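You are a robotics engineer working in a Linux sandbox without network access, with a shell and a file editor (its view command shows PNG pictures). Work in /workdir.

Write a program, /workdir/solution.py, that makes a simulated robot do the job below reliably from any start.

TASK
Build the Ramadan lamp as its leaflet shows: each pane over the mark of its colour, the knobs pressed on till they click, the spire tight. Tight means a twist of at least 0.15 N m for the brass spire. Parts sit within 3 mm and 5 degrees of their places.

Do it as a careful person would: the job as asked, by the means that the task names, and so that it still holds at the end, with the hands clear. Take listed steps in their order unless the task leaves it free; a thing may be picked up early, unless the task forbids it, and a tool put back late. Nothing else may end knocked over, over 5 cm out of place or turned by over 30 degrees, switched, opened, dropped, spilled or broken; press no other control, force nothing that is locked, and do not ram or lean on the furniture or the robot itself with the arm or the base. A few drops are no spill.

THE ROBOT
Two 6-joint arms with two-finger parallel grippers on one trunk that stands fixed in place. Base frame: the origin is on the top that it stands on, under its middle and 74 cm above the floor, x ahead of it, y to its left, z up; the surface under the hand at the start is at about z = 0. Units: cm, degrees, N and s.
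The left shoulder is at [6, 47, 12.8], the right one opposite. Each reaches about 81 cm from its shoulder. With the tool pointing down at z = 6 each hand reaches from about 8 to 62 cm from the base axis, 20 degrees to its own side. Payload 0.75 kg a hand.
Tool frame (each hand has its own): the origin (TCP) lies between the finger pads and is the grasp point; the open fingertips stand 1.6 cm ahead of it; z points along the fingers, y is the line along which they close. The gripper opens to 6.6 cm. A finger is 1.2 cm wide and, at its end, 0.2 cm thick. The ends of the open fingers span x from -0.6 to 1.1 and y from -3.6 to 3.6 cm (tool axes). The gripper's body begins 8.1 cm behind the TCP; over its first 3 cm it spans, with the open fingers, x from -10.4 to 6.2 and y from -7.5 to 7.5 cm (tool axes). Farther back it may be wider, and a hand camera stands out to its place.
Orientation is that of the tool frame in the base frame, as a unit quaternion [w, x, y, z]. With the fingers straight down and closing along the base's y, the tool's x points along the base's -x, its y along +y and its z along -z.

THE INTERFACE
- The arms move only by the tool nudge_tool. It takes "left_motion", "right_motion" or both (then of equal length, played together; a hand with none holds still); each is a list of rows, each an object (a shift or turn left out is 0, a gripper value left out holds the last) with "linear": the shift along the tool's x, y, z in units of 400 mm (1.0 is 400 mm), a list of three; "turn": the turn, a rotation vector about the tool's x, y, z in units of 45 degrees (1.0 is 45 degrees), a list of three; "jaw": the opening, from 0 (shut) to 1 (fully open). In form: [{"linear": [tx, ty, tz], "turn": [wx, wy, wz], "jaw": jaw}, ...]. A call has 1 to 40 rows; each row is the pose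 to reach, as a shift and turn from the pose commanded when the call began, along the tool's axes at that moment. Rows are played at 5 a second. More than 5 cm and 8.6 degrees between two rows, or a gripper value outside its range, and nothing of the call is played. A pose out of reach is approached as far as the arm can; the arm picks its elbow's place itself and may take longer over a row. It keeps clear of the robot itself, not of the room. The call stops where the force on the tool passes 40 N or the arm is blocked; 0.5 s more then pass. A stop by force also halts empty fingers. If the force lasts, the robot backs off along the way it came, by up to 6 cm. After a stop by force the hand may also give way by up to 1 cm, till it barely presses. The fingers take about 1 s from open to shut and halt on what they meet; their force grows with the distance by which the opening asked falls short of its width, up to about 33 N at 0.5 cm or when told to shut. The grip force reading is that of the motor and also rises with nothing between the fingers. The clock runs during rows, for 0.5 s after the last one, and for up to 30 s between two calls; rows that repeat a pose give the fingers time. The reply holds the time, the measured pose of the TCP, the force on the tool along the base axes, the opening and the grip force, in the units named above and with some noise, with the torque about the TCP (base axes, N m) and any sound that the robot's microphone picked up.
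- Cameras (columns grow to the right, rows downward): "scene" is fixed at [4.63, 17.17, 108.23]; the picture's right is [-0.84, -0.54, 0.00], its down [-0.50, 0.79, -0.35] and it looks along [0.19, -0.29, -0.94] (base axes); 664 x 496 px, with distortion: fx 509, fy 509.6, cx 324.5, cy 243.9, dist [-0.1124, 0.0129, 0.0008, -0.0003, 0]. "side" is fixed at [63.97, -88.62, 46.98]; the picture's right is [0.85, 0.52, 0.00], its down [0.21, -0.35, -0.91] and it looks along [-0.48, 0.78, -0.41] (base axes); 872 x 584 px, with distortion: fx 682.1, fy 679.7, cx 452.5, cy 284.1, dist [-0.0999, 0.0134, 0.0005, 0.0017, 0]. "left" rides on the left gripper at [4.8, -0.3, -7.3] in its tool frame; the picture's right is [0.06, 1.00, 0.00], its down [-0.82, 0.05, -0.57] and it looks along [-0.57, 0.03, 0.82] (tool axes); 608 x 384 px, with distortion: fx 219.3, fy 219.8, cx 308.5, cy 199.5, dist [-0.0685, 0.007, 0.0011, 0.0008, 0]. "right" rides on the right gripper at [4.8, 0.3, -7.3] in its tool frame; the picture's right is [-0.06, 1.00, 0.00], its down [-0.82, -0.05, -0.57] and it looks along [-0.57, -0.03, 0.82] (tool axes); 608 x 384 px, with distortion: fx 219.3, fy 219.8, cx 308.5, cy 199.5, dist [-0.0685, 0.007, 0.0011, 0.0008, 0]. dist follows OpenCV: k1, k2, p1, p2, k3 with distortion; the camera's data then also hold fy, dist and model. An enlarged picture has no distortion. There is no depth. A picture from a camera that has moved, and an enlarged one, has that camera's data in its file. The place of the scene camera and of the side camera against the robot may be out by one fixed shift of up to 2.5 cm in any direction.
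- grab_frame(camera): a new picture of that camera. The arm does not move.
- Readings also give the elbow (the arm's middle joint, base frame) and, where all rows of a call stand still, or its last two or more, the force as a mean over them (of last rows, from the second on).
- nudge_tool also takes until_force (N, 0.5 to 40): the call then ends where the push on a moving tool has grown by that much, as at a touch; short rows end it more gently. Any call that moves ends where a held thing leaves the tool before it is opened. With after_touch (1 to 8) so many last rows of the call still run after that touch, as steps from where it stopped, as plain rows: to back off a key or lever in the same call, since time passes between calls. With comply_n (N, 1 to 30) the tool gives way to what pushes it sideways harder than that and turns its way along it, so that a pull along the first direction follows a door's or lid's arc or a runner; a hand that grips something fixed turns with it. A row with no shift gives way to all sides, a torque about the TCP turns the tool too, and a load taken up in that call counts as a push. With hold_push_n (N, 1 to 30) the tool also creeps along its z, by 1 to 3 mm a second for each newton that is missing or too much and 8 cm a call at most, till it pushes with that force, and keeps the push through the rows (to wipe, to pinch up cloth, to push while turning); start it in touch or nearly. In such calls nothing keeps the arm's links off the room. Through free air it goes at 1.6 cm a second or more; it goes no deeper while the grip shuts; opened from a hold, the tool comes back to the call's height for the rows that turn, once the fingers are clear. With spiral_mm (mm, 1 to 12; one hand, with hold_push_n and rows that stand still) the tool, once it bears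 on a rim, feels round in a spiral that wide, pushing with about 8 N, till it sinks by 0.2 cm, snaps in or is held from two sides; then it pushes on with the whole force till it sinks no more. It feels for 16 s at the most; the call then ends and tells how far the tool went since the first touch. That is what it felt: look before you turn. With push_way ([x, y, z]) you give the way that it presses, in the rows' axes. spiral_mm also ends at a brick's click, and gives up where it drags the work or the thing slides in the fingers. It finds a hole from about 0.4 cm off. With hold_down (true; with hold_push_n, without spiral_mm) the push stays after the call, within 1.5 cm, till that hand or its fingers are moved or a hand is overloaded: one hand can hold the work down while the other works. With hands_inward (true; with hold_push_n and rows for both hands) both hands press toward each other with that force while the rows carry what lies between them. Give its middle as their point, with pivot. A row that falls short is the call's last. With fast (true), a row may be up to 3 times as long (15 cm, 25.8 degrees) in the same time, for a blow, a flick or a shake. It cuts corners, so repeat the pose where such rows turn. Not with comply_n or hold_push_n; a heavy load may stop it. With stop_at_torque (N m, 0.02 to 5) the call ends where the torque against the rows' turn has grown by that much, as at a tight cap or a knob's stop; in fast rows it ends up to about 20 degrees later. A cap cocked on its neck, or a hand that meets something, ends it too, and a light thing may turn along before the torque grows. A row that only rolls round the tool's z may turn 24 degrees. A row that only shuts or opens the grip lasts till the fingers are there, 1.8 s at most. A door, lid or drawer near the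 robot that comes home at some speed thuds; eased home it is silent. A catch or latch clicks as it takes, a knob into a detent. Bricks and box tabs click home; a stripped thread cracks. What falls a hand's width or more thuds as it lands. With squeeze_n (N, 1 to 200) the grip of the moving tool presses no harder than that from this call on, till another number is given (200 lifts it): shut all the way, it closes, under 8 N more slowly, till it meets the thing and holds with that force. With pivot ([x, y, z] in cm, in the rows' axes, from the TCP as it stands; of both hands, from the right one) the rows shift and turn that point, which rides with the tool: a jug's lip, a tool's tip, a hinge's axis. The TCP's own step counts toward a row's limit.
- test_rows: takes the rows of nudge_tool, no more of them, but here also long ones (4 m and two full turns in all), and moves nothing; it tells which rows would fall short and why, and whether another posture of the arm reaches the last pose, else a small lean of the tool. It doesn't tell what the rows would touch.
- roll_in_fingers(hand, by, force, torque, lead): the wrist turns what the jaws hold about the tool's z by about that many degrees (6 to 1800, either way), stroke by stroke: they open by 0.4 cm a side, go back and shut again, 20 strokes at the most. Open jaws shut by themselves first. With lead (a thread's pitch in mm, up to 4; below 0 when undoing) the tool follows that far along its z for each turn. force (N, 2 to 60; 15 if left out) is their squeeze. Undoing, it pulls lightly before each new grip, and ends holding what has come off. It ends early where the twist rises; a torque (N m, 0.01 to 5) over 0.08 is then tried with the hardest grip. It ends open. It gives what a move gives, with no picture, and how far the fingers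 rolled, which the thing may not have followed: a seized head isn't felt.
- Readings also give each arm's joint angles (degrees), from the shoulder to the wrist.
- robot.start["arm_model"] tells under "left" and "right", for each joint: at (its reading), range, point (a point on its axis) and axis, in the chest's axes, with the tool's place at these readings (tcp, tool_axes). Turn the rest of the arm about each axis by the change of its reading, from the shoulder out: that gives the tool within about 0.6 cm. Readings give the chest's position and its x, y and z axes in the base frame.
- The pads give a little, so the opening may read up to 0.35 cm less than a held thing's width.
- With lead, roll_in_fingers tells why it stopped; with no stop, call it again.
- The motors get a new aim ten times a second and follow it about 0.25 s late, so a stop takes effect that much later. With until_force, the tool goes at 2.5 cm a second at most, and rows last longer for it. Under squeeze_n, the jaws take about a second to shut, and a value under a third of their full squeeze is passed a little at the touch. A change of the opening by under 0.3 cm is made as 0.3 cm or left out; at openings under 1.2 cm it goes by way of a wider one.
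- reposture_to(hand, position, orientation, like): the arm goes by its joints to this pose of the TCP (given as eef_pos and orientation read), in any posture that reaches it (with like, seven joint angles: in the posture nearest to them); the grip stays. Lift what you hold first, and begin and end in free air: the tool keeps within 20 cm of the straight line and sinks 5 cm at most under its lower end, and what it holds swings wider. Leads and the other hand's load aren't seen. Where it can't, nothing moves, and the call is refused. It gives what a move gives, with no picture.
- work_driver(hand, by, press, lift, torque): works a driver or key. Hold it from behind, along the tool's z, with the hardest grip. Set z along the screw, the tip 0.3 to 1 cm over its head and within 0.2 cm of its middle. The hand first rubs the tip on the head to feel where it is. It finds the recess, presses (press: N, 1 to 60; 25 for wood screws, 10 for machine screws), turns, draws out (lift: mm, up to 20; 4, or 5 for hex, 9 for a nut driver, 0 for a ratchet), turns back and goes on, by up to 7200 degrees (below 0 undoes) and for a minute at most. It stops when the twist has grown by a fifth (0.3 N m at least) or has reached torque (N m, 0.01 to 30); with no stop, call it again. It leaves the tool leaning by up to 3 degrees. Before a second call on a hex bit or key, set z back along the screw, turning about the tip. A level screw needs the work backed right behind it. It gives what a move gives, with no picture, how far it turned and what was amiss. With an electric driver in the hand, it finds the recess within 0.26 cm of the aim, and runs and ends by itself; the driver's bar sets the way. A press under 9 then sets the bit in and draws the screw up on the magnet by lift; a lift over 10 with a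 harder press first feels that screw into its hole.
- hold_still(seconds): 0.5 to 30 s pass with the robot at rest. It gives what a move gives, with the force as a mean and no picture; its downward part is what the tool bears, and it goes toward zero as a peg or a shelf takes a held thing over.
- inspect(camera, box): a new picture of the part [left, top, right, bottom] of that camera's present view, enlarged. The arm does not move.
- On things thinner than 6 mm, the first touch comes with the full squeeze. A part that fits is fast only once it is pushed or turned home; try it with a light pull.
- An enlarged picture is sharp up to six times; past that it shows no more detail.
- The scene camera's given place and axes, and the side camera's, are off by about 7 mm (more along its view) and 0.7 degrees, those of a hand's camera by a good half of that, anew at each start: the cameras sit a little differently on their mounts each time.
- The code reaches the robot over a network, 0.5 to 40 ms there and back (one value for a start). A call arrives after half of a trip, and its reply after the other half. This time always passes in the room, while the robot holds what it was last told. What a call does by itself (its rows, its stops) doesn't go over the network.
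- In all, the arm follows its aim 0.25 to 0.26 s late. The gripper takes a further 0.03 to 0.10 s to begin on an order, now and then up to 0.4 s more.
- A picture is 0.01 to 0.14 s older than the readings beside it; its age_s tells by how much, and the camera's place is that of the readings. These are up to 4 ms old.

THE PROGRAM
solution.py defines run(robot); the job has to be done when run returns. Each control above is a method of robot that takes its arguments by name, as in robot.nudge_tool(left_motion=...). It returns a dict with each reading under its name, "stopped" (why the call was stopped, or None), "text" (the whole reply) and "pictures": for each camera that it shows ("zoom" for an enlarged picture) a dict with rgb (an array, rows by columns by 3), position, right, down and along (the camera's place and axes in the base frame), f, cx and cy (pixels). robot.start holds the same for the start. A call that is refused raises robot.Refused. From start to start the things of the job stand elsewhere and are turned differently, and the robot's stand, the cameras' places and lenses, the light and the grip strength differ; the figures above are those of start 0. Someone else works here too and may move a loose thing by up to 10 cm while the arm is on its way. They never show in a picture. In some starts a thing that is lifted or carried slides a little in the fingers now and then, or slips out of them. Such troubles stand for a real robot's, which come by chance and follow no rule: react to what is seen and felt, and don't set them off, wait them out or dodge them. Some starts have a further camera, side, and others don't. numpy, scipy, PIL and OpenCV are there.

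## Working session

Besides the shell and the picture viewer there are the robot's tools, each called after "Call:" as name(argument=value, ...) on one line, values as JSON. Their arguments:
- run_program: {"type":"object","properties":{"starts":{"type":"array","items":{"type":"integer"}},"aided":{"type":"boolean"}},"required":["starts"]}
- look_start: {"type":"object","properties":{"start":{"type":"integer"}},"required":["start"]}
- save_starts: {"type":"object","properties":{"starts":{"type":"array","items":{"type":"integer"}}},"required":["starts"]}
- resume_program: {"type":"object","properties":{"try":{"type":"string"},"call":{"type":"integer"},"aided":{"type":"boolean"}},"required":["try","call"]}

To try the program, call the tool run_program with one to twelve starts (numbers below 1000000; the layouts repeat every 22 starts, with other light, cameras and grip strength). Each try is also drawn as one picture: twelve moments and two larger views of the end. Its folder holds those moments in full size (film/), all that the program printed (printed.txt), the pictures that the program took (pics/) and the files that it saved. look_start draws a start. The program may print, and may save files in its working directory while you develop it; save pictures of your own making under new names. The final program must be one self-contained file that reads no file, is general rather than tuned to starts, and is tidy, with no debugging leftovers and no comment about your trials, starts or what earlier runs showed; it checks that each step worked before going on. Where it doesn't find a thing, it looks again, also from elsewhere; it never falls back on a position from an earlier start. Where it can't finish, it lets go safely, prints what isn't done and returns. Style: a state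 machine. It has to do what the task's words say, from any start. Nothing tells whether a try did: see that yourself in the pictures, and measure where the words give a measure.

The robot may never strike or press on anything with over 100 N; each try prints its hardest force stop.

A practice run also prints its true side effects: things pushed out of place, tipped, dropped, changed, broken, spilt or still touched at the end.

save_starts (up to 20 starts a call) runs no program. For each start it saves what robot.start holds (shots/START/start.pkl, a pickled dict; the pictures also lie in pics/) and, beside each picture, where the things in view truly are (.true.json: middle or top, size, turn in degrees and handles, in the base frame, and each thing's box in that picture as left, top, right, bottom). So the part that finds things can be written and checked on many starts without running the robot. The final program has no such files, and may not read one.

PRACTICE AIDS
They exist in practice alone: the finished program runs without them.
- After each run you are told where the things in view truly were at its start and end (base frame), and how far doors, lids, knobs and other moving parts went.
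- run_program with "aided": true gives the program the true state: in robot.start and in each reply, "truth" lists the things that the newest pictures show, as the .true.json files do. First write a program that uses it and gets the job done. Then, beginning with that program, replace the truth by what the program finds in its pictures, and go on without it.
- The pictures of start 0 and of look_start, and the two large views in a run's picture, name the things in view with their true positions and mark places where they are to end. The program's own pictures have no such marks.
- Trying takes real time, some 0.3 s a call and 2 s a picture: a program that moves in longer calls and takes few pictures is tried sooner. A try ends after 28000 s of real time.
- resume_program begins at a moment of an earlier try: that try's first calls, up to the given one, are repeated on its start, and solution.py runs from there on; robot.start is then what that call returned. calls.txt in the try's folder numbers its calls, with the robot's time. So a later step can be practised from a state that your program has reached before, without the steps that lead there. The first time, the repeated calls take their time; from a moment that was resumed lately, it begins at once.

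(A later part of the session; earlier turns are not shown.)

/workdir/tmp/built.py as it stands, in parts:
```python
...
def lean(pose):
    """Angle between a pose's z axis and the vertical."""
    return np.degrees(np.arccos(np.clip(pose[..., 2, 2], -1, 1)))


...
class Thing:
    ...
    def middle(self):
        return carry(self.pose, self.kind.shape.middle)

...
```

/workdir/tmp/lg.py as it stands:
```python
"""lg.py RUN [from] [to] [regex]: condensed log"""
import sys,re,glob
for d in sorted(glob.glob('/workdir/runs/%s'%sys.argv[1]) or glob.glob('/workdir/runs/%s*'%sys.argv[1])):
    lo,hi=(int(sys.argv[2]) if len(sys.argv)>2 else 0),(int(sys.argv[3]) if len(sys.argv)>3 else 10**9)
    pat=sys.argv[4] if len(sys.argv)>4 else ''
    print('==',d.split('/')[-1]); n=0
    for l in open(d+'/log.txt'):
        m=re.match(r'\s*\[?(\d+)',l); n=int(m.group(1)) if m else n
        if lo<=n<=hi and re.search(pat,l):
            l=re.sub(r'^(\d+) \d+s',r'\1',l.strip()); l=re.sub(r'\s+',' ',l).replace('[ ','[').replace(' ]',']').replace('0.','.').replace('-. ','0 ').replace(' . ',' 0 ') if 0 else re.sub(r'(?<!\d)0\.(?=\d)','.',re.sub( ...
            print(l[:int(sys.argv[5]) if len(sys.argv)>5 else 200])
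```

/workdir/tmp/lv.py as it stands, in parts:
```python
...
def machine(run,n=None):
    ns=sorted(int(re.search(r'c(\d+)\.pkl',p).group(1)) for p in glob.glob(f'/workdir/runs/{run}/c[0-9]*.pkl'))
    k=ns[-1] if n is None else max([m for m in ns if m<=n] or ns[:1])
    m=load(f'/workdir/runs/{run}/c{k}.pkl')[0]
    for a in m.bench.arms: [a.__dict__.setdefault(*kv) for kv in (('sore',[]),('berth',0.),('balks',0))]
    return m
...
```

Call:
run_program(starts=[19,20,42,27,28,29,30,49], aided=true)

```text
start 19: the program ran to its end; ended at 2924 s after 2824 calls; force stops 0; side effects: none; picture: runs/047_start19/film.png
truly, at the start (base frame, cm): six-sided frame middle [20.5, 5.2, 7.3], turned -31.0 degrees; battery candle middle [35.9, 10.9, 4.3], turned -32.0 degrees; red pane middle [23.7, 43.5, 5.7], turned 7.0 degrees; green pane middle [25.2, 31.0, 5.7], turned 7.0 degrees; red pane middle [24.2, 39.4, 5.7], turned 7.0 degrees; green pane middle [25.7, 26.9, 5.7], turned 7.0 degrees; red pane middle [24.7, 35.2, 5.7], turned 7.0 degrees; green pane middle [26.2, 22.7, 5.7], turned 7.0 degrees; six-sided collar middle [31.5, -16.0, 1.7], turned -90.0 degrees; brass dome middle [38.6, -31.0, 5.9], turned 177.0 degrees; large blue bead middle [42.9, 25.2, 1.1], turned 56.0 degrees; small white bead middle [4.4, 19.5, 0.8], turned 76.0 degrees; corner knob middle [21.4, -9.4, 0.6], turned 136.0 degrees; corner knob middle [7.2, -31.4, 0.6], turned -112.0 degrees; corner knob middle [39.0, -1.6, 0.6], turned -65.0 degrees; corner knob middle [8.3, -10.4, 0.6], turned -152.0 degrees
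truly, at the end (base frame, cm): six-sided frame middle [20.6, 5.2, 7.3], turned -31.0 degrees; battery candle middle [20.6, 5.2, 7.9], turned -50.0 degrees; red pane middle [26.2, 5.2, 8.1], turned -90.0 degrees; green pane middle [23.5, 10.0, 8.1], turned -31.0 degrees; red pane middle [17.7, 0.4, 8.1], turned -31.0 degrees; green pane middle [23.3, 0.3, 8.1], turned 28.0 degrees; red pane middle [17.9, 10.1, 8.1], turned -151.0 degrees; green pane middle [15.0, 5.3, 8.1], turned -90.0 degrees; six-sided collar middle [20.6, 5.2, 13.2], turned -92.0 degrees; brass dome middle [20.6, 5.2, 18.9], turned -93.0 degrees; large blue bead middle [20.7, 5.2, 21.3], turned 4.0 degrees; small white bead middle [20.7, 5.2, 23.2], turned 117.0 degrees; corner knob middle [20.7, 11.7, 14.9], turned -131.0 degrees; corner knob middle [15.1, 8.6, 14.9], turned -100.0 degrees; corner knob middle [14.9, 2.1, 14.9], turned 7.0 degrees; corner knob middle [26.3, 8.3, 14.9], turned -26.0 degrees
The lamp is built.

start 20: the program ran to its end; ended at 2941 s after 2491 calls; force stops 0; side effects: none; picture: runs/047_start20/film.png
truly, at the start (base frame, cm): six-sided frame middle [44.2, -8.5, 7.3], turned -90.0 degrees; battery candle middle [46.1, 8.5, 4.3], turned -165.0 degrees; red pane middle [36.5, 26.9, 5.7], turned 1.0 degrees; green pane middle [36.8, 14.3, 5.7], turned 1.0 degrees; red pane middle [36.6, 22.7, 5.7], turned 1.0 degrees; green pane middle [36.9, 10.1, 5.7], turned 1.0 degrees; red pane middle [36.7, 18.5, 5.7], turned 1.0 degrees; green pane middle [37.0, 5.9, 5.7], turned 1.0 degrees; six-sided collar middle [43.3, -30.5, 1.7], turned -96.0 degrees; brass dome middle [53.3, -51.9, 5.9], turned 121.0 degrees; large blue bead middle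 [46.7, 19.8, 1.1], turned 135.0 degrees; small white bead middle [22.1, 6.5, 0.8], turned -139.0 degrees; corner knob middle [31.5, -12.7, 0.6], turned -56.0 degrees; corner knob middle [28.7, -27.3, 0.6], turned -143.0 degrees; corner knob middle [19.0, -9.3, 0.6], turned 10.0 degrees; corner knob middle [20.4, -33.9, 1.9], turned 70.0 degrees
truly, at the end (base frame, cm): six-sided frame middle [21.4, 5.8, 7.3], turned -50.0 degrees; battery candle middle [21.4, 5.8, 7.9], turned 171.0 degrees; red pane middle [20.4, 11.3, 8.1], turned 10.0 degrees; green pane middle [16.1, 7.7, 8.1], turned -111.0 degrees; red pane middle [17.1, 2.2, 8.1], turned 130.0 degrees; green pane middle [25.7, 9.5, 8.1], turned -50.0 degrees; red pane middle [26.7, 4.0, 8.1], turned -110.0 degrees; green pane middle [22.3, 0.4, 8.1], turned -170.0 degrees; six-sided collar middle [21.4, 5.8, 13.2], turned -111.0 degrees; brass dome middle [21.4, 5.9, 18.9], turned -112.0 degrees; large blue bead middle [21.3, 5.8, 21.3], turned 140.0 degrees; small white bead middle [21.3, 5.8, 23.2], turned -35.0 degrees; corner knob middle [15.0, 4.8, 14.9], turned -32.0 degrees; corner knob middle [27.8, 6.9, 14.9], turned -34.0 degrees; corner knob middle [17.3, 10.8, 14.9], turned 131.0 degrees; corner knob middle [23.6, 11.9, 14.9], turned 53.0 degrees
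The lamp is built.

start 42: the program ran to its end; ended at 3527 s after 2919 calls; force stops 0; side effects: none; picture: runs/047_start42/film.png
truly, at the start (base frame, cm): six-sided frame middle [44.2, -8.5, 7.3], turned -90.0 degrees; battery candle middle [46.1, 8.5, 4.3], turned -165.0 degrees; red pane middle [36.5, 26.9, 5.7], turned 1.0 degrees; green pane middle [36.8, 14.3, 5.7], turned 1.0 degrees; red pane middle [36.6, 22.7, 5.7], turned 1.0 degrees; green pane middle [36.9, 10.1, 5.7], turned 1.0 degrees; red pane middle [36.7, 18.5, 5.7], turned 1.0 degrees; green pane middle [37.0, 5.9, 5.7], turned 1.0 degrees; six-sided collar middle [43.3, -30.5, 1.7], turned -96.0 degrees; brass dome middle [53.3, -51.9, 5.9], turned 121.0 degrees; large blue bead middle [46.7, 19.8, 1.1], turned 135.0 degrees; small white bead middle [22.1, 6.5, 0.8], turned -139.0 degrees; corner knob middle [31.5, -12.7, 0.6], turned -56.0 degrees; corner knob middle [28.7, -27.3, 0.6], turned -143.0 degrees; corner knob middle [19.0, -9.3, 0.6], turned 10.0 degrees; corner knob middle [20.4, -33.9, 1.9], turned 70.0 degrees
truly, at the end (base frame, cm): six-sided frame middle [20.2, 6.0, 7.3], turned -131.0 degrees; battery candle middle [20.2, 6.0, 7.9], turned 173.0 degrees; red pane middle [19.2, 0.4, 8.1], turned -11.0 degrees; green pane middle [21.3, 11.4, 8.1], turned -11.0 degrees; red pane middle [16.0, 9.6, 8.1], turned -131.0 degrees; green pane middle [14.9, 4.2, 8.1], turned -71.0 degrees; red pane middle [25.5, 7.8, 8.1], turned -70.0 degrees; green pane middle [24.5, 2.3, 8.1], turned -131.0 degrees; six-sided collar middle [20.2, 6.0, 13.2], turned -12.0 degrees; brass dome middle [20.2, 6.0, 18.9], turned -133.0 degrees; large blue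 bead middle [20.2, 6.0, 21.3], turned 121.0 degrees; small white bead middle [20.2, 6.0, 23.2], turned -144.0 degrees; corner knob middle [13.9, 7.2, 14.9], turned -56.0 degrees; corner knob middle [26.6, 4.7, 14.9], turned -69.0 degrees; corner knob middle [18.2, 12.1, 14.9], turned 115.0 degrees; corner knob middle [24.5, 10.8, 14.9], turned -54.0 degrees
The lamp is built.

start 27: the program ran to its end; ended at 2375 s after 2118 calls; force stops 0; side effects: none; picture: runs/047_start27/film.png
truly, at the start (base frame, cm): six-sided frame middle [27.4, 10.0, 7.3], turned 2.0 degrees; battery candle middle [26.8, 25.5, 4.3], turned -31.0 degrees; red pane middle [44.6, 47.1, 5.7], turned -12.0 degrees; green pane middle [41.8, 34.8, 5.7], turned -12.0 degrees; red pane middle [43.7, 43.0, 5.7], turned -12.0 degrees; green pane middle [40.9, 30.7, 5.7], turned -12.0 degrees; red pane middle [42.7, 38.9, 5.7], turned -12.0 degrees; green pane middle [40.0, 26.6, 5.7], turned -12.0 degrees; six-sided collar middle [38.3, -8.7, 1.7], turned -82.0 degrees; brass dome middle [45.8, -31.6, 5.9], turned -75.0 degrees; large blue bead middle [41.2, 13.8, 1.1], turned -19.0 degrees; small white bead middle [38.9, 54.7, 0.8], turned -160.0 degrees; corner knob middle [8.7, 1.5, 0.6], turned -173.0 degrees; corner knob middle [40.4, 18.7, 0.6], turned -136.0 degrees; corner knob middle [28.1, -23.3, 0.6], turned 49.0 degrees; corner knob middle [11.4, -23.3, 0.6], turned 121.0 degrees
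truly, at the end (base frame, cm): six-sided frame middle [26.6, 9.0, 7.3], turned 7.0 degrees; battery candle middle [26.7, 9.0, 7.9], turned -59.0 degrees; red pane middle [31.1, 12.4, 8.1], turned -53.0 degrees; green pane middle [22.2, 5.7, 8.1], turned -53.0 degrees; red pane middle [27.3, 3.5, 8.1], turned 7.0 degrees; green pane middle [31.8, 6.9, 8.1], turned -113.0 degrees; red pane middle [21.5, 11.1, 8.1], turned -113.0 degrees; green pane middle [25.9, 14.6, 8.1], turned 7.0 degrees; six-sided collar middle [26.6, 9.1, 13.2], turned -113.0 degrees; brass dome middle [26.6, 9.1, 18.9], turned -54.0 degrees; large blue bead middle [26.5, 9.1, 21.3], turned -73.0 degrees; small white bead middle [26.5, 9.1, 23.2], turned 103.0 degrees; corner knob middle [29.1, 15.0, 14.9], turned 156.0 degrees; corner knob middle [33.0, 9.9, 14.9], turned 83.0 degrees; corner knob middle [24.1, 3.1, 14.9], turned -166.0 degrees; corner knob middle [20.2, 8.2, 14.9], turned -153.0 degrees
The lamp is built.

start 28: the program ran to its end; ended at 2428 s after 2195 calls; force stops 0; side effects: none; picture: runs/047_start28/film.png
truly, at the start (base frame, cm): six-sided frame middle [30.4, -2.9, 7.3], turned 174.0 degrees; battery candle middle [13.1, 6.8, 4.3], turned -98.0 degrees; red pane middle [32.6, 34.1, 5.7], turned 0.0 degrees; green pane middle [32.7, 21.5, 5.7], turned 0.0 degrees; red pane middle [32.6, 29.9, 5.7], turned 0.0 degrees; green pane middle [32.7, 17.3, 5.7], turned 0.0 degrees; red pane middle [32.7, 25.7, 5.7], turned 0.0 degrees; green pane middle [32.8, 13.1, 5.7], turned 0.0 degrees; six-sided collar middle [36.2, -30.9, 1.7], turned -101.0 degrees; brass dome middle [29.7, -55.7, 5.9], turned -113.0 degrees; large blue bead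 middle [16.6, -1.7, 1.1], turned 1.0 degrees; small white bead middle [17.1, -10.4, 0.8], turned 86.0 degrees; corner knob middle [39.9, -16.4, 0.6], turned 7.0 degrees; corner knob middle [12.5, -6.6, 0.6], turned 121.0 degrees; corner knob middle [21.5, -15.4, 0.6], turned -165.0 degrees; corner knob middle [-2.2, -27.9, 0.6], turned 54.0 degrees
truly, at the end (base frame, cm): six-sided frame middle [20.3, 6.9, 7.3], turned 132.0 degrees; battery candle middle [20.3, 6.8, 7.9], turned -93.0 degrees; red pane middle [15.0, 8.6, 8.1], turned -108.0 degrees; green pane middle [25.6, 5.2, 8.1], turned -108.0 degrees; red pane middle [24.5, 10.6, 8.1], turned -48.0 degrees; green pane middle [19.2, 12.3, 8.1], turned 12.0 degrees; red pane middle [21.5, 1.4, 8.1], turned 12.0 degrees; green pane middle [16.2, 3.1, 8.1], turned -48.0 degrees; six-sided collar middle [20.3, 6.9, 13.2], turned -108.0 degrees; brass dome middle [20.3, 6.9, 18.9], turned -50.0 degrees; large blue bead middle [20.3, 6.9, 21.3], turned -21.0 degrees; small white bead middle [20.3, 6.9, 23.2], turned 98.0 degrees; corner knob middle [24.7, 2.1, 14.9], turned -63.0 degrees; corner knob middle [26.7, 8.2, 14.9], turned 61.0 degrees; corner knob middle [18.3, 0.7, 14.9], turned 0.0 degrees; corner knob middle [22.3, 13.0, 14.9], turned -32.0 degrees
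The lamp is built.

start 29: the program ran to its end; ended at 2539 s after 2226 calls; force stops 0; side effects: none; picture: runs/047_start29/film.png
truly, at the start (base frame, cm): six-sided frame middle [31.4, 8.3, 7.3], turned -91.0 degrees; battery candle middle [13.7, 13.4, 4.3], turned -160.0 degrees; red pane middle [33.1, 44.7, 5.7], turned 12.0 degrees; green pane middle [35.8, 32.4, 5.7], turned 12.0 degrees; red pane middle [34.0, 40.6, 5.7], turned 12.0 degrees; green pane middle [36.8, 28.3, 5.7], turned 12.0 degrees; red pane middle [34.9, 36.5, 5.7], turned 12.0 degrees; green pane middle [37.7, 24.2, 5.7], turned 12.0 degrees; six-sided collar middle [40.1, -10.4, 1.7], turned -91.0 degrees; brass dome middle [42.7, -28.2, 5.9], turned 87.0 degrees; large blue bead middle [46.5, 19.7, 1.1], turned -2.0 degrees; small white bead middle [57.9, 41.9, 0.8], turned -6.0 degrees; corner knob middle [49.1, 4.2, 0.6], turned -89.0 degrees; corner knob middle [15.7, -35.2, 0.6], turned -130.0 degrees; corner knob middle [28.4, -36.8, 0.6], turned -67.0 degrees; corner knob middle [19.0, -13.2, 0.6], turned 72.0 degrees
truly, at the end (base frame, cm): six-sided frame middle [22.6, 6.4, 7.3], turned -107.0 degrees; battery candle middle [22.6, 6.3, 7.9], turned -178.0 degrees; red pane middle [17.2, 8.0, 8.1], turned -107.0 degrees; green pane middle [27.9, 4.8, 8.1], turned -107.0 degrees; red pane middle [23.9, 0.9, 8.1], turned -167.0 degrees; green pane middle [18.5, 2.6, 8.1], turned -47.0 degrees; red pane middle [26.6, 10.2, 8.1], turned -47.0 degrees; green pane middle [21.3, 11.8, 8.1], turned 13.0 degrees; six-sided collar middle [22.6, 6.4, 13.2], turned -107.0 degrees; brass dome middle [22.5, 6.4, 18.9], turned 131.0 degrees; large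 blue bead middle [22.5, 6.3, 21.3], turned -8.0 degrees; small white bead middle [22.5, 6.3, 23.2], turned -81.0 degrees; corner knob middle [20.7, 0.2, 14.9], turned 10.0 degrees; corner knob middle [27.0, 1.7, 14.9], turned -150.0 degrees; corner knob middle [28.8, 7.8, 14.9], turned -25.0 degrees; corner knob middle [24.4, 12.6, 14.9], turned 77.0 degrees
The lamp is built.

start 30: the program ran to its end; ended at 2595 s after 2010 calls; force stops 0; side effects: none; picture: runs/047_start30/film.png
truly, at the start (base frame, cm): six-sided frame middle [33.4, -1.4, 7.3], turned -88.0 degrees; battery candle middle [10.6, -9.9, 4.3], turned -73.0 degrees; red pane middle [34.0, 40.8, 5.7], turned 9.0 degrees; green pane middle [35.9, 28.4, 5.7], turned 9.0 degrees; red pane middle [34.6, 36.7, 5.7], turned 9.0 degrees; green pane middle [36.5, 24.2, 5.7], turned 9.0 degrees; red pane middle [35.2, 32.5, 5.7], turned 9.0 degrees; green pane middle [37.1, 20.1, 5.7], turned 9.0 degrees; six-sided collar middle [41.0, -24.1, 1.7], turned -95.0 degrees; brass dome middle [31.4, -51.7, 5.9], turned 165.0 degrees; large blue bead middle [47.1, 11.9, 1.1], turned -169.0 degrees; small white bead middle [49.2, 33.7, 0.8], turned 72.0 degrees; corner knob middle [38.3, 14.7, 0.6], turned 176.0 degrees; corner knob middle [17.0, -3.7, 0.6], turned -55.0 degrees; corner knob middle [47.7, -1.4, 0.6], turned 142.0 degrees; corner knob middle [29.1, -27.2, 0.6], turned 16.0 degrees
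truly, at the end (base frame, cm): six-sided frame middle [21.9, 6.1, 7.3], turned -103.0 degrees; battery candle middle [22.0, 6.2, 7.9], turned -104.0 degrees; red pane middle [16.5, 7.3, 8.1], turned -103.0 degrees; green pane middle [27.4, 4.9, 8.1], turned -103.0 degrees; red pane middle [25.7, 10.3, 8.1], turned -43.0 degrees; green pane middle [20.3, 11.4, 8.1], turned 17.0 degrees; red pane middle [23.6, 0.8, 8.1], turned -162.0 degrees; green pane middle [18.2, 2.0, 8.1], turned -43.0 degrees; six-sided collar middle [21.9, 6.1, 13.2], turned -103.0 degrees; brass dome middle [31.4, -51.7, 5.9], turned 165.0 degrees; large blue bead middle [47.1, 11.9, 1.1], turned -169.0 degrees; small white bead middle [49.2, 33.7, 0.8], turned 72.0 degrees; corner knob middle [23.3, 12.4, 14.9], turned 113.0 degrees; corner knob middle [28.1, 8.0, 14.9], turned 67.0 degrees; corner knob middle [20.5, -0.2, 14.9], turned -6.0 degrees; corner knob middle [17.2, 10.5, 14.9], turned 79.0 degrees
Not done: knob, dome, blue bead, white bead, spire (the knob has shifted).

start 49: the program ran to its end; ended at 282 s after 155 calls; force stops 0; side effects: none; picture: runs/047_start49/film.png
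truly, at the start (base frame, cm): six-sided frame middle [27.4, 10.0, 7.3], turned 2.0 degrees; battery candle middle [26.8, 25.5, 4.3], turned -31.0 degrees; red pane middle [44.6, 47.1, 5.7], turned -12.0 degrees; green pane middle [41.8, 34.8, 5.7], turned -12.0 degrees; red pane middle [43.7, 43.0, 5.7], turned -12.0 degrees; green pane middle [40.9, 30.7, 5.7], turned -12.0 degrees; red pane middle [42.7, 38.9, 5.7], turned -12.0 degrees; green pane middle [40.0, 26.6, 5.7], turned -12.0 degrees; six-sided collar middle [38.3, -8.7, 1.7], turned -82.0 degrees; brass dome middle [45.8, -31.6, 5.9], turned -75.0 degrees; large blue bead middle [41.2, 13.8, 1.1], turned -19.0 degrees; small white bead middle [38.9, 54.7, 0.8], turned -160.0 degrees; corner knob middle [8.7, 1.5, 0.6], turned -173.0 degrees; corner knob middle [40.4, 18.7, 0.6], turned -136.0 degrees; corner knob middle [28.1, -23.3, 0.6], turned 49.0 degrees; corner knob middle [11.4, -23.3, 0.6], turned 121.0 degrees
truly, at the end (base frame, cm): six-sided frame middle [24.6, 4.7, 7.3], turned 2.0 degrees; battery candle middle [26.8, 25.5, 4.3], turned -31.0 degrees; red pane middle [44.6, 47.1, 5.7], turned -12.0 degrees; green pane middle [41.8, 34.8, 5.7], turned -12.0 degrees; red pane middle [43.7, 43.0, 5.7], turned -12.0 degrees; green pane middle [40.9, 30.7, 5.7], turned -12.0 degrees; red pane middle [42.7, 38.9, 5.7], turned -12.0 degrees; green pane middle [40.0, 26.6, 5.7], turned -12.0 degrees; six-sided collar middle [38.3, -8.7, 1.7], turned -82.0 degrees; brass dome middle [45.8, -31.6, 5.9], turned -75.0 degrees; large blue bead middle [41.2, 13.8, 1.1], turned -19.0 degrees; small white bead middle [38.9, 54.7, 0.8], turned -160.0 degrees; corner knob middle [8.7, 1.5, 0.6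], turned -173.0 degrees; corner knob middle [40.4, 18.7, 0.6], turned -136.0 degrees; corner knob middle [28.1, -23.3, 0.6], turned 49.0 degrees; corner knob middle [11.4, -23.3, 0.6], turned 121.0 degrees
Not done: candle, green pane, red pane, green pane, red pane, green pane, red pane, collar, knob, knob, knob, knob, knob, knob, dome, blue bead, white bead, spire (no free way for the arm).
```

```bash
cd /workdir/tmp
python lg.py 047_start49 0 200 'SETB| T |lamp|calibrated|stock|state|before' 170 | head -50
```

```text
== 047_start49
0 state take_bearings
145 calibrated [27.33 9.89 0. 0. 0. 2.13] [.02 .02 .01 .01 .01 .01 .01 .01 .01 .01 .02 0. .01 .01 .01 .01 .01 .01 .01 .02 .01 .01 .01 .02]
145 stock [-.86 .87 -.94 .93 -.79 .87] []
145 state choose
145 state pull
[150] T six-sided frame [24.6 4.7 7.3] 2.0 0
150 before pull .21
150 SETBACK the frame is not where it was
150 state recover
150 state find_lamp
155 lamp [27.35 9.89 .02 .04 .03 2.1] .21
155 SETBACK no free way for the arm
155 state recover
155 state choose
155 state fetch
155 SETBACK no free way for the arm
155 state recover
155 state choose
155 state fetch
155 SETBACK no free way for the arm
155 state recover
155 state choose
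155 state fetch
155 SETBACK no free way for the arm
155 state recover
155 state choose
155 state fetch
155 SETBACK no free way for the arm
155 state recover
155 state choose
155 state fetch
155 SETBACK no free way for the arm
155 state recover
155 state choose
155 state fetch
155 SETBACK no free way for the arm
155 state recover
155 state choose
155 state fetch
155 SETBACK no free way for the arm
155 state recover
155 state choose
155 state fetch
155 SETBACK no free way for the arm
155 state recover
155 state choose
155 state fetch
155 SETBACK no free way for the arm
155 state recover
```

```bash
cd /workdir/tmp && python lg.py 047_start30 1600 2100 'SETB| T |locate|move|push' 150 | head -70
```

```text
== 047_start30
1617 locate knob .55 .48 [13.14 8.35 .65] 90
1617 SETBACK the knob is not where it was
1641 locate knob .55 .41 [13.59 8.71 .65] 90
1641 move left 45 0 [38. 7.64 .65]
1645 locate knob .83 .54 [12.93 9.06 .66] 90
1682 locate knob .61 .42 [38.26 6.32 .65] 90
1682 move left 0 0 [15.6 21.96 .65]
1687 locate knob .6 .37 [38.23 6.58 .65] 90
1702 SETBACK the fingers have not got the knob
1708 locate knob .57 .39 [38.27 7.04 .65] 90
1708 move left 0 0 [15.6 21.96 .65]
1713 locate knob .6 .39 [38.08 6.96 .65] 90
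1725 SETBACK the fingers do not get down beside the knob
1730 locate knob .54 .39 [37.62 6.53 .65] 90
1730 SETBACK the knob is not where it was
1753 locate knob .54 .46 [37.74 6.8 .65] 90
1753 SETBACK the knob is not where it was
1776 locate knob .52 .45 [37.85 6.57 .65] 90
1776 SETBACK the knob is not where it was
1799 locate knob .53 .38 [37.78 7.36 .65] 90
1799 SETBACK the knob is not where it was
1822 locate knob .56 .35 [38.77 6.89 .65] 90
1822 move left 30 60 seat
1828 locate knob .61 .48 [38.78 7.22 .65] 89
1837 SETBACK the fingers do not get down beside the knob
1843 locate knob .54 .39 [38.73 6.79 .66] 89
1843 SETBACK the knob is not where it was
1866 locate knob .49 .4 [38.27 6.16 .65] 90
1866 SETBACK the knob is not where it was
1889 locate knob .57 .41 [38.47 6.3 .65] 90
1889 move left 30 60 seat
1894 locate knob .61 .43 [38.58 7.38 .66] 90
1894 SETBACK the knob has shifted
1898 locate knob .52 .37 [38.16 7.33 .65] 90
1898 SETBACK the knob is not where it was
1921 locate knob .53 .39 [38.34 6.17 .65] 90
1921 SETBACK the knob is not where it was
1944 locate knob .51 .39 [37.66 6.87 .65] 90
1944 SETBACK the knob is not where it was
1969 locate knob .46 .35 [38.31 6.77 .66] 90
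1969 SETBACK the knob is not where it was
1994 locate knob .56 .44 [37.87 6.53 .65] 90
1994 move right 30 30 [11.6 -18.2 .65]
2001 locate knob .6 .32 [37.9 6.33 .65] 90
2001 SETBACK the right arm cannot reach on a straight way
2005 locate knob .58 .46 [38.64 6.36 .65] 90
2005 move left 30 60 seat
2009 locate knob .62 .47 [38.46 7.48 .65] 89
2009 SETBACK the knob has shifted
```

```bash
cd /workdir/tmp && for s in 19 20 42 27 28 29; do python lg.py 047_start$s 0 9999 'SETB|pushed|taut' 110 | uniq -f1 -c | head -32; done
```

```text
      1 == 047_start19
      1 1453 SETBACK the right arm was stopped: out of reach
      3 1528 SETBACK the knob is not home
      1 1783 SETBACK the right arm was stopped: out of reach
      1 1923 SETBACK the right arm was stopped: stopped in row 7 (right hand): the held thing left the tool; the comma
      2 1980 SETBACK the dome is not to be made out in the fingers
      1 2253 SETBACK the dome does not go in
      1 == 047_start20
      1 329 taut [.54 -.28 .04] [15.5 12.5 2.6] 1.46
      1 454 taut [.18 .16 -.27] [9.4 -14. -3.3] 1.43
      1 461 SETBACK the frame is not where it was
      1 541 SETBACK the red pane is not where it was
      2 775 SETBACK the green pane is not where it was
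      1 1416 SETBACK the right arm was stopped: stopped in row 8 (right hand): the held thing left the tool; the comma
      2 1643 SETBACK the knob is not home
      1 1938 SETBACK the right arm was stopped: stopped in row 5 (right hand): the held thing left the tool; the comma
      1 == 047_start42
      1 324 taut [.15 -.46 -.09] [7. -3.2 -2.6] 1.47
      1 399 taut [-.03 .03 -.31] [7.4 -4.7 -.1] 1.5
      1 431 taut [.29 -.09 -.08] [3.4 -14.8 .6] 1.47
      1 463 taut [.44 -.07 -.06] [12.9 0. 3.2] 1.47
      1 570 taut [.3 -.6 -.01] [6.2 -17.9 -.5] 1.47
      1 1117 SETBACK the green pane does not go in
      5 1464 SETBACK the red pane is not to be found
      1 2191 SETBACK the knob is not home
      1 == 047_start27
      1 161 taut [.31 .12 -.28] [-2.3 13. 3.] 1.43
      1 1394 pushed -.04 [-1.5 -8.4 -.2]
      1 1433 pushed -.05 [1.3 -6.4 -1.9]
      1 1439 SETBACK the knob is not where it was
      1 == 047_start28
      1 252 taut [.19 .16 -.25] [8.6 -16. -1.1] 1.49
      1 297 SETBACK the frame is not where it was
      1 370 taut [.02 .14 -.28] [-6.9 17.2 1.8] 1.45
      1 == 047_start29
      1 164 taut [.32 .4 -.1] [4.1 4.8 -4.2] 1.49
      1 1050 SETBACK the right arm was stopped: stopped in row 6 (right hand): the held thing left the tool; the comma
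      1 1244 SETBACK the knob is not home
      2 1282 SETBACK the right arm was stopped: out of reach
      1 1565 SETBACK the knob is not home
      1 1871 SETBACK the left arm was stopped: stopped in row 1 (left hand): the held thing left the tool; the command
```

```bash
cd /workdir/tmp && python lg.py 047_start30 0 1700 'SETB| T corner|locate knob|move |put|width' 130 | tail -48; ls ../runs/047_start30/n16*.jpg ../runs/047_start30/n17*.jpg | xargs -n1 basename | tr '\n' ' '; cat mont.py
```

```text
761 width .18
841 move left 0 0 seat
861 width .18
948 move left 0 0 seat
967 width .18
1048 move right 0 0 seat
1071 width 2.46
1187 locate knob .92 .83 [29.35 -26.83 .64] 90
1187 move right 10 5 [35.2 -7.04 .65]
1191 locate knob .92 .74 [29.37 -26.8 .64] 90
1203 width 2.33
1221 put [.02 .03 -.04] [-1.5 -1.4 8.4]
[1229] T corner knob [35.8 -6.6 .6] -31.0 90
1229 locate knob .89 .75 [35.99 -6.19 .63] 90
1229 move left 45 45 seat
1236 locate knob .83 .79 [35.99 -6.12 .64] 90
1256 width 1.17
[1303] T corner knob [17.2 10.5 14.9] 79.0 0
1303 locate knob .9 .71 [47.78 -.83 .64] 90
1303 move right 30 60 seat
1308 locate knob .88 .72 [47.8 -.85 .63] 90
1325 width 1.17
[1386] T corner knob [20.5 -.2 15.1] -5.0 0
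1389 SETBACK the knob is not home
1416 locate knob .88 .7 [38.25 15.2 .63] 90
1416 move left 15 75 seat
1422 locate knob .88 .57 [38.24 15.15 .64] 90
1433 width 1.19
[1485] T corner knob [23.3 12.4 14.9] 113.0 0
1485 locate knob .89 .71 [13.96 29.54 .64] 90
1485 move left 15 75 seat
1489 locate knob .88 .69 [13.95 29.57 .63] 89
1501 width 1.17
[1550] T corner knob [28.1 8. 14.9] 67.0 0
1550 locate knob .89 .75 [43.79 -36.19 .63] 90
1550 move right 45 45 seat
1555 locate knob .84 .74 [43.81 -36.25 .64] 90
1569 width 1.17
1617 locate knob .55 .48 [13.14 8.35 .65] 90
1617 SETBACK the knob is not where it was
1641 locate knob .55 .41 [13.59 8.71 .65] 90
1641 move left 45 0 [38. 7.64 .65]
1645 locate knob .83 .54 [12.93 9.06 .66] 90
1664 width 2.24
1674 put [-.14 -.18 .87] [.8 -2.2 10.1]
1682 locate knob .61 .42 [38.26 6.32 .65] 90
1682 move left 0 0 [15.6 21.96 .65]
1687 locate knob .6 .37 [38.23 6.58 .65] 90
n1605.jpg n1617.jpg n1641.jpg n1645.jpg n1682.jpg n1687.jpg n1708.jpg n1713.jpg n1730.jpg n1753.jpg n1776.jpg n1799.jpg import sys, cv2, numpy as np
def mont(files, out, cols=3, w=None, labels=None):
    ims=[cv2.imread(f) if isinstance(f,str) else f for f in files]
    if w is None: w=max(i.shape[1] for i in ims)
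    ims=[cv2.resize(i,(w,int(round(i.shape[0]*w/i.shape[1]))),interpolation=cv2.INTER_AREA) for i in ims]
    h=max(i.shape[0] for i in ims)
    rows=(len(ims)+cols-1)//cols
    M=np.zeros((rows*h,cols*w,3),np.uint8)
    for k,i in enumerate(ims):
        r,c=divmod(k,cols); M[r*h:r*h+i.shape[0],c*w:(c+1)*w]=i
        l=labels[k] if labels else (files[k][-28:] if isinstance(files[k],str) else str(k))
        cv2.putText(M,l,(c*w+4,r*h+14),0,0.45,(0,255,255),1)
    cv2.imwrite(out,M)
if __name__=="__main__":
    mont(sys.argv[4:],sys.argv[1],int(sys.argv[2]),int(sys.argv[3]))
```

```bash
cd /workdir && cat src/g_survey.py
```

```text
from f_bench import *

# -------------------------------------------------------------------------------------- the survey


class Survey:
    """Maps of where several views agree on a colour."""

    def __init__(self, views):
        self.views, self.masks = views, [view.uncovered([]) for view in views]
        self.tints, self.search = {}, robot_ground() < 2
        x, y = np.moveaxis(map_points(), -1, 0)
        self.weights = []
        for view in views:
            ahead = (x - view.pose[0, 3]) * view.pose[0, 2] + (y - view.pose[1, 3]) * view.pose[1, 2] - view.pose[2, 3] * view.pose[2, 2]
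            near = np.exp(-((x - view.pose[0, 3]) ** 2 + (y - view.pose[1, 3]) ** 2) / (2 * 22 ** 2))
            self.weights.append((near * (ahead > 12)).astype(np.float32))

    def cover(self, *bodies):
        """Leaves out of the views what is already known."""
        self.masks = [mask & view.uncovered(bodies) for view, mask in zip(self.views, self.masks)]

    def agreement(self, colour, height):
        if colour not in self.tints:
            self.tints = {colour: [np.log(0.12 + 0.88 * view.tint(colour)).astype(np.float32) for view in self.views]}
        total = np.zeros(CELLS + (2,), np.float32)
        for view, tint, mask, weight in zip(self.views, self.tints[colour], self.masks, self.weights):
            total += seen_from_above(view, np.dstack([tint * mask, mask]), height) * weight[..., None]
        return (np.exp((total[..., 0] + 0.06 * np.log(0.12)) / (total[..., 1] + 0.06)) - 0.12) / 0.88 * self.search

    def table(self):
        """A mask of the table's top."""
        _, labels, stats, _ = cv2.connectedComponentsWithStats((self.agreement("table", 0) > 0.3).astype(np.uint8))
        top = (labels == 1 + stats[1:, cv2.CC_STAT_AREA].argmax()).astype(np.uint8)
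        outline = cv2.convexHull(cv2.findNonZero(cv2.morphologyEx(top, cv2.MORPH_OPEN, disc(2))))
        return cv2.fillConvexPoly(top * 0, outline, 1) > 0

    def candidates(self, kind):
        """Likely poses for a kind of thing, the best first."""
        best, poses, choice = np.zeros(CELLS, np.float32), [], np.zeros(CELLS, int)
        for rest, support in itertools.product(kind.rests, (0,) if kind in (frame, *FITTINGS) else (0, WOOD_TOP)):
            shares = self.agreement(kind.colour, support + rest.level).astype(np.float32)
            for yaw in rest.yaws:
                score = cv2.filter2D(shares, -1, rest.stencil(yaw), borderType=cv2.BORDER_CONSTANT)
                score *= 1 if rest is kind.rests[0] else 0.88
                choice[score > best] = len(poses)
                best = np.maximum(best, score)
                poses.append(shift(z=support) @ turn(Z, yaw) @ rest.pose)
        while best.max() > 0.28:
            cell = np.unravel_index(best.argmax(), CELLS)
            pose = shift(*CORNER + CELL * np.array(cell)) @ poses[choice[cell]]
            self.score = best.max()
            yield pose
            best[footprint(kind.shape, pose, 0.2 + 0.5 * min(kind.shape.radius, 4))] = 0

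    def nearest_views(self, point, count):
        def shows(view, mask):
            pixel = view.pixels(point)
            return view.inside(pixel, 8) and mask[int(pixel[1]), int(pixel[0])]
        showing = [view for view, mask in zip(self.views, self.masks) if shows(view, mask)]
        return sorted(showing, key=lambda view: norm(view.pose[:3, 3] - point))[:count]


def recognise(thing, views, others, doubt, afresh=False):
    """Fits a resting thing to the views; afresh, in every way that it may lie. Gives its pose and the overlap."""
    kind, poses = thing.kind, [thing.pose]

    def fit(pose, blurs, yaw_doubt):
        spread = np.array([doubt, doubt, 0, 0, 0, yaw_doubt])
        return match_outline(kind.shape, kind.colour, pose, views, spread, shift(*carry(pose, kind.shape.middle)), others, blurs)[0]

    alike = [(shape, pose) for shape, pose in others if shape not in (BOARD, RACK)]
    if afresh:
        poses += [shift(*thing.middle[:2], thing.support) @ turn(Z, yaw) @ rest.pose for rest in kind.rests for yaw in rest.few_yaws]
        poses = np.array([fit(pose, (0.3,), 20) for pose in poses])
        poses = poses[np.argsort(-overlap(kind.shape, kind.colour, poses, views, alike))[:3]]
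    blurs = [blur for blur in (0.8, 0.4, 0.2, 0.1) if blur <= max(doubt, 0.2)]
    poses = [fit(pose, blurs, 30 * doubt / kind.shape.radius) for pose in poses]
    overlaps = overlap(kind.shape, kind.colour, poses, views, alike)
    return poses[overlaps.argmax()], overlaps.max()


def take_stock(bench, views):
    """Adds to the bench the things that the views show and that it lacks."""
    survey, first = Survey(views), bench.table is None
    if first:
        bench.table = survey.table()
    survey.search &= bench.table
    survey.cover(*[thing.body for thing in bench.things if thing.kind not in (board, rack)])
    for kind in filter(bench.lacks, KINDS):
        for pose in itertools.islice(survey.candidates(kind), kind.count + 3):
            thing, fits = Thing(kind, pose), 1
            if kind is rack and any(norm(other.middle - thing.middle) < 8 for other in bench.things if other.kind is board):
                continue
            if kind not in (collar, *FITTINGS):
                bench.set_down(thing)
            if kind.shape not in (PANE, LEAFLET, RACK):
                thing.pose, fits = recognise(thing, survey.nearest_views(thing.middle, 3), bench.bodies(), 0.3)
            thing.note = (survey.score, fits)
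            if fits > 0.4:
                bench.things.append(thing)
                if kind not in (board, rack):
                    survey.cover(thing.body)
            if not bench.lacks(kind):
                break
    if first:
        bench.ground = robot_ground()
        wood = cv2.morphologyEx((survey.agreement("wood", 1.1) > 0.35).astype(np.uint8), cv2.MORPH_OPEN, disc(0.4)) > 0
        for thing in bench.things:
            if thing.kind is collar and thing.support > 0.5:
                bench.ground[footprint(*thing.body, 0) | wood & footprint(*thing.body, 4)] = WOOD_TOP
        off_table = cv2.dilate(bench.table.astype(np.uint8), disc(3)) == 0
        bench.ground[off_table & (map_points()[..., 0] > 18)] = 99
```

```bash
cd /workdir/tmp && R=../runs/047_start30; python mont.py m.jpg 3 380 $R/n1617.jpg $R/n1641.jpg $R/n1645.jpg $R/n1682.jpg $R/n1708.jpg $R/n1776.jpg
```

```text
(no output)
```

View /workdir/tmp/m.jpg

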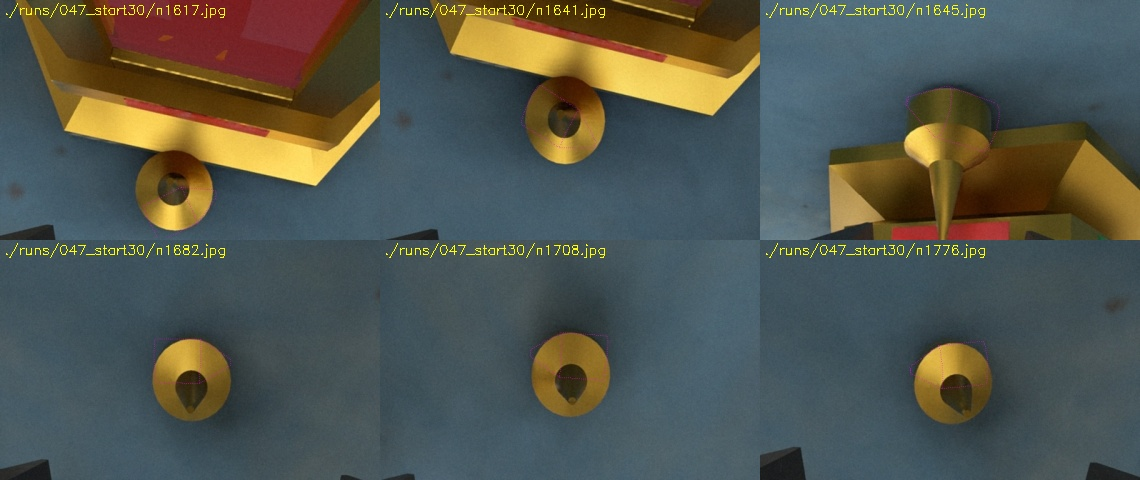

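```bash
cd /workdir/tmp && python lg.py 047_start30 0 560 'SETB| T |locate (knob|spire)|move |put|stock|search|taut|lamp' 130 | head -50; python - <<'EOF'
from lv import *
for n in (150,600,1600,1641):
    m=machine('047_start30',n); b=m.bench
    print(n,[(t.kind.name[:2],t.middle[:2].round(1).tolist(),round(lean(t.pose)),np.round(getattr(t,'note',(0,0)),2).tolist()) for t in b.loose if t.kind in (knob,spire)])
EOF
ls ../shots
```

```text
== 047_start30
143 stock [-.93 .93 -.94 .88 -.72 .91] []
146 locate knob .0 .13 [18.49 13.04 .65] 90
146 SETBACK the knob is not where it was
146 state search
164 searched True []
167 locate knob .55 .48 [14.95 7.69 .65] 90
167 move right 15 15 [17. -9.76 .65]
175 locate knob .61 .39 [15.48 7.41 .65] 90
189 SETBACK the fingers do not get down beside the knob
194 locate knob .56 .35 [14.97 7.89 .65] 90
194 move right 15 15 [5.4 -14.8 .65]
200 locate knob .61 .29 [15.08 7.78 .65] 90
214 SETBACK the fingers do not get down beside the knob
219 locate knob .56 .38 [15.15 8.05 .65] 90
219 move left 30 30 [18.2 -9.76 .65]
223 locate knob .59 .45 [15.47 8.07 .65] 90
234 SETBACK the fingers do not get down beside the knob
240 locate knob .83 .69 [17.17 -3.34 .64] 90
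240 move left 15 15 [13.2 28.76 .65]
246 locate knob .88 .8 [17.12 -3.36 .62] 88
273 put [.08 -.2 -.04] [-6.8 9.1 19.]
[283] T corner knob [14.1 29.2 .6] -30.0 90
297 taut [.2 .04 -.19] [10.9 -17. .5] 1.45
306 state find_lamp
[311] T six-sided frame [21.6 3.2 7.3] -105.0 0
311 lamp [21.68 3.62 0. .02 -.04 14.9] .78
328 taut [-.37 -.24 -.16] [4.7 -16.2 -1.7] 1.45
332 state find_lamp
[336] T six-sided frame [21.9 6.1 7.3] -103.0 0
336 lamp [21.98 6.49 0. -.08 .04 17.88] .81
340 move right 15 15 seat
[365] T held battery candle off [.3 -.17 -.1] tilt 1
[424] T battery candle [22. 6.2 7.9] -104.0 0
434 move left 0 0 seat
[461] T held red pane off [-.19 -.21 -0.] tilt 0
[530] T red pane [25.7 10.3 8.1] -43.0 0
538 move left 0 0 seat
150 [('sp', [52.9, -8.6], 90, [0.6, 0.66]), ('kn', [29.3, -26.8], 90, [0.66, 0.77]), ('kn', [47.8, -0.8], 90, [0.65, 0.71]), ('kn', [38.3, 15.2], 90, [0.62, 0.7]), ('kn', [16.8, -3.6], 90, [0.58, 0.53]), ('kn', [43.9, -35.9], 0, [0.53, 0.66])]
600 [('sp', [52.9, -8.6], 90, [0.6, 0.66]), ('kn', [29.3, -26.8], 90, [0.66, 0.77]), ('kn', [47.8, -0.8], 90, [0.65, 0.71]), ('kn', [38.3, 15.2], 90, [0.62, 0.7]), ('kn', [13.9, 29.6], 90, [0.58, 0.53]), ('kn', [43.9, -35.9], 0, [0.53, 0.66]), ('kn', [15.5, 8.1], 90, [0.85, 0.6])]
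1600 [('sp', [52.9, -8.6], 90, [0.6, 0.66]), ('kn', [43.8, -36.2], 90, [0.53, 0.66]), ('kn', [15.5, 8.1], 90, [0.85, 0.6])]
1641 [('sp', [52.9, -8.6], 90, [0.6, 0.66]), ('kn', [13.3, 8.5], 90, [0.86, 0.65])]
0
1
10
11
2
3
4
5
6
7
8
9
```

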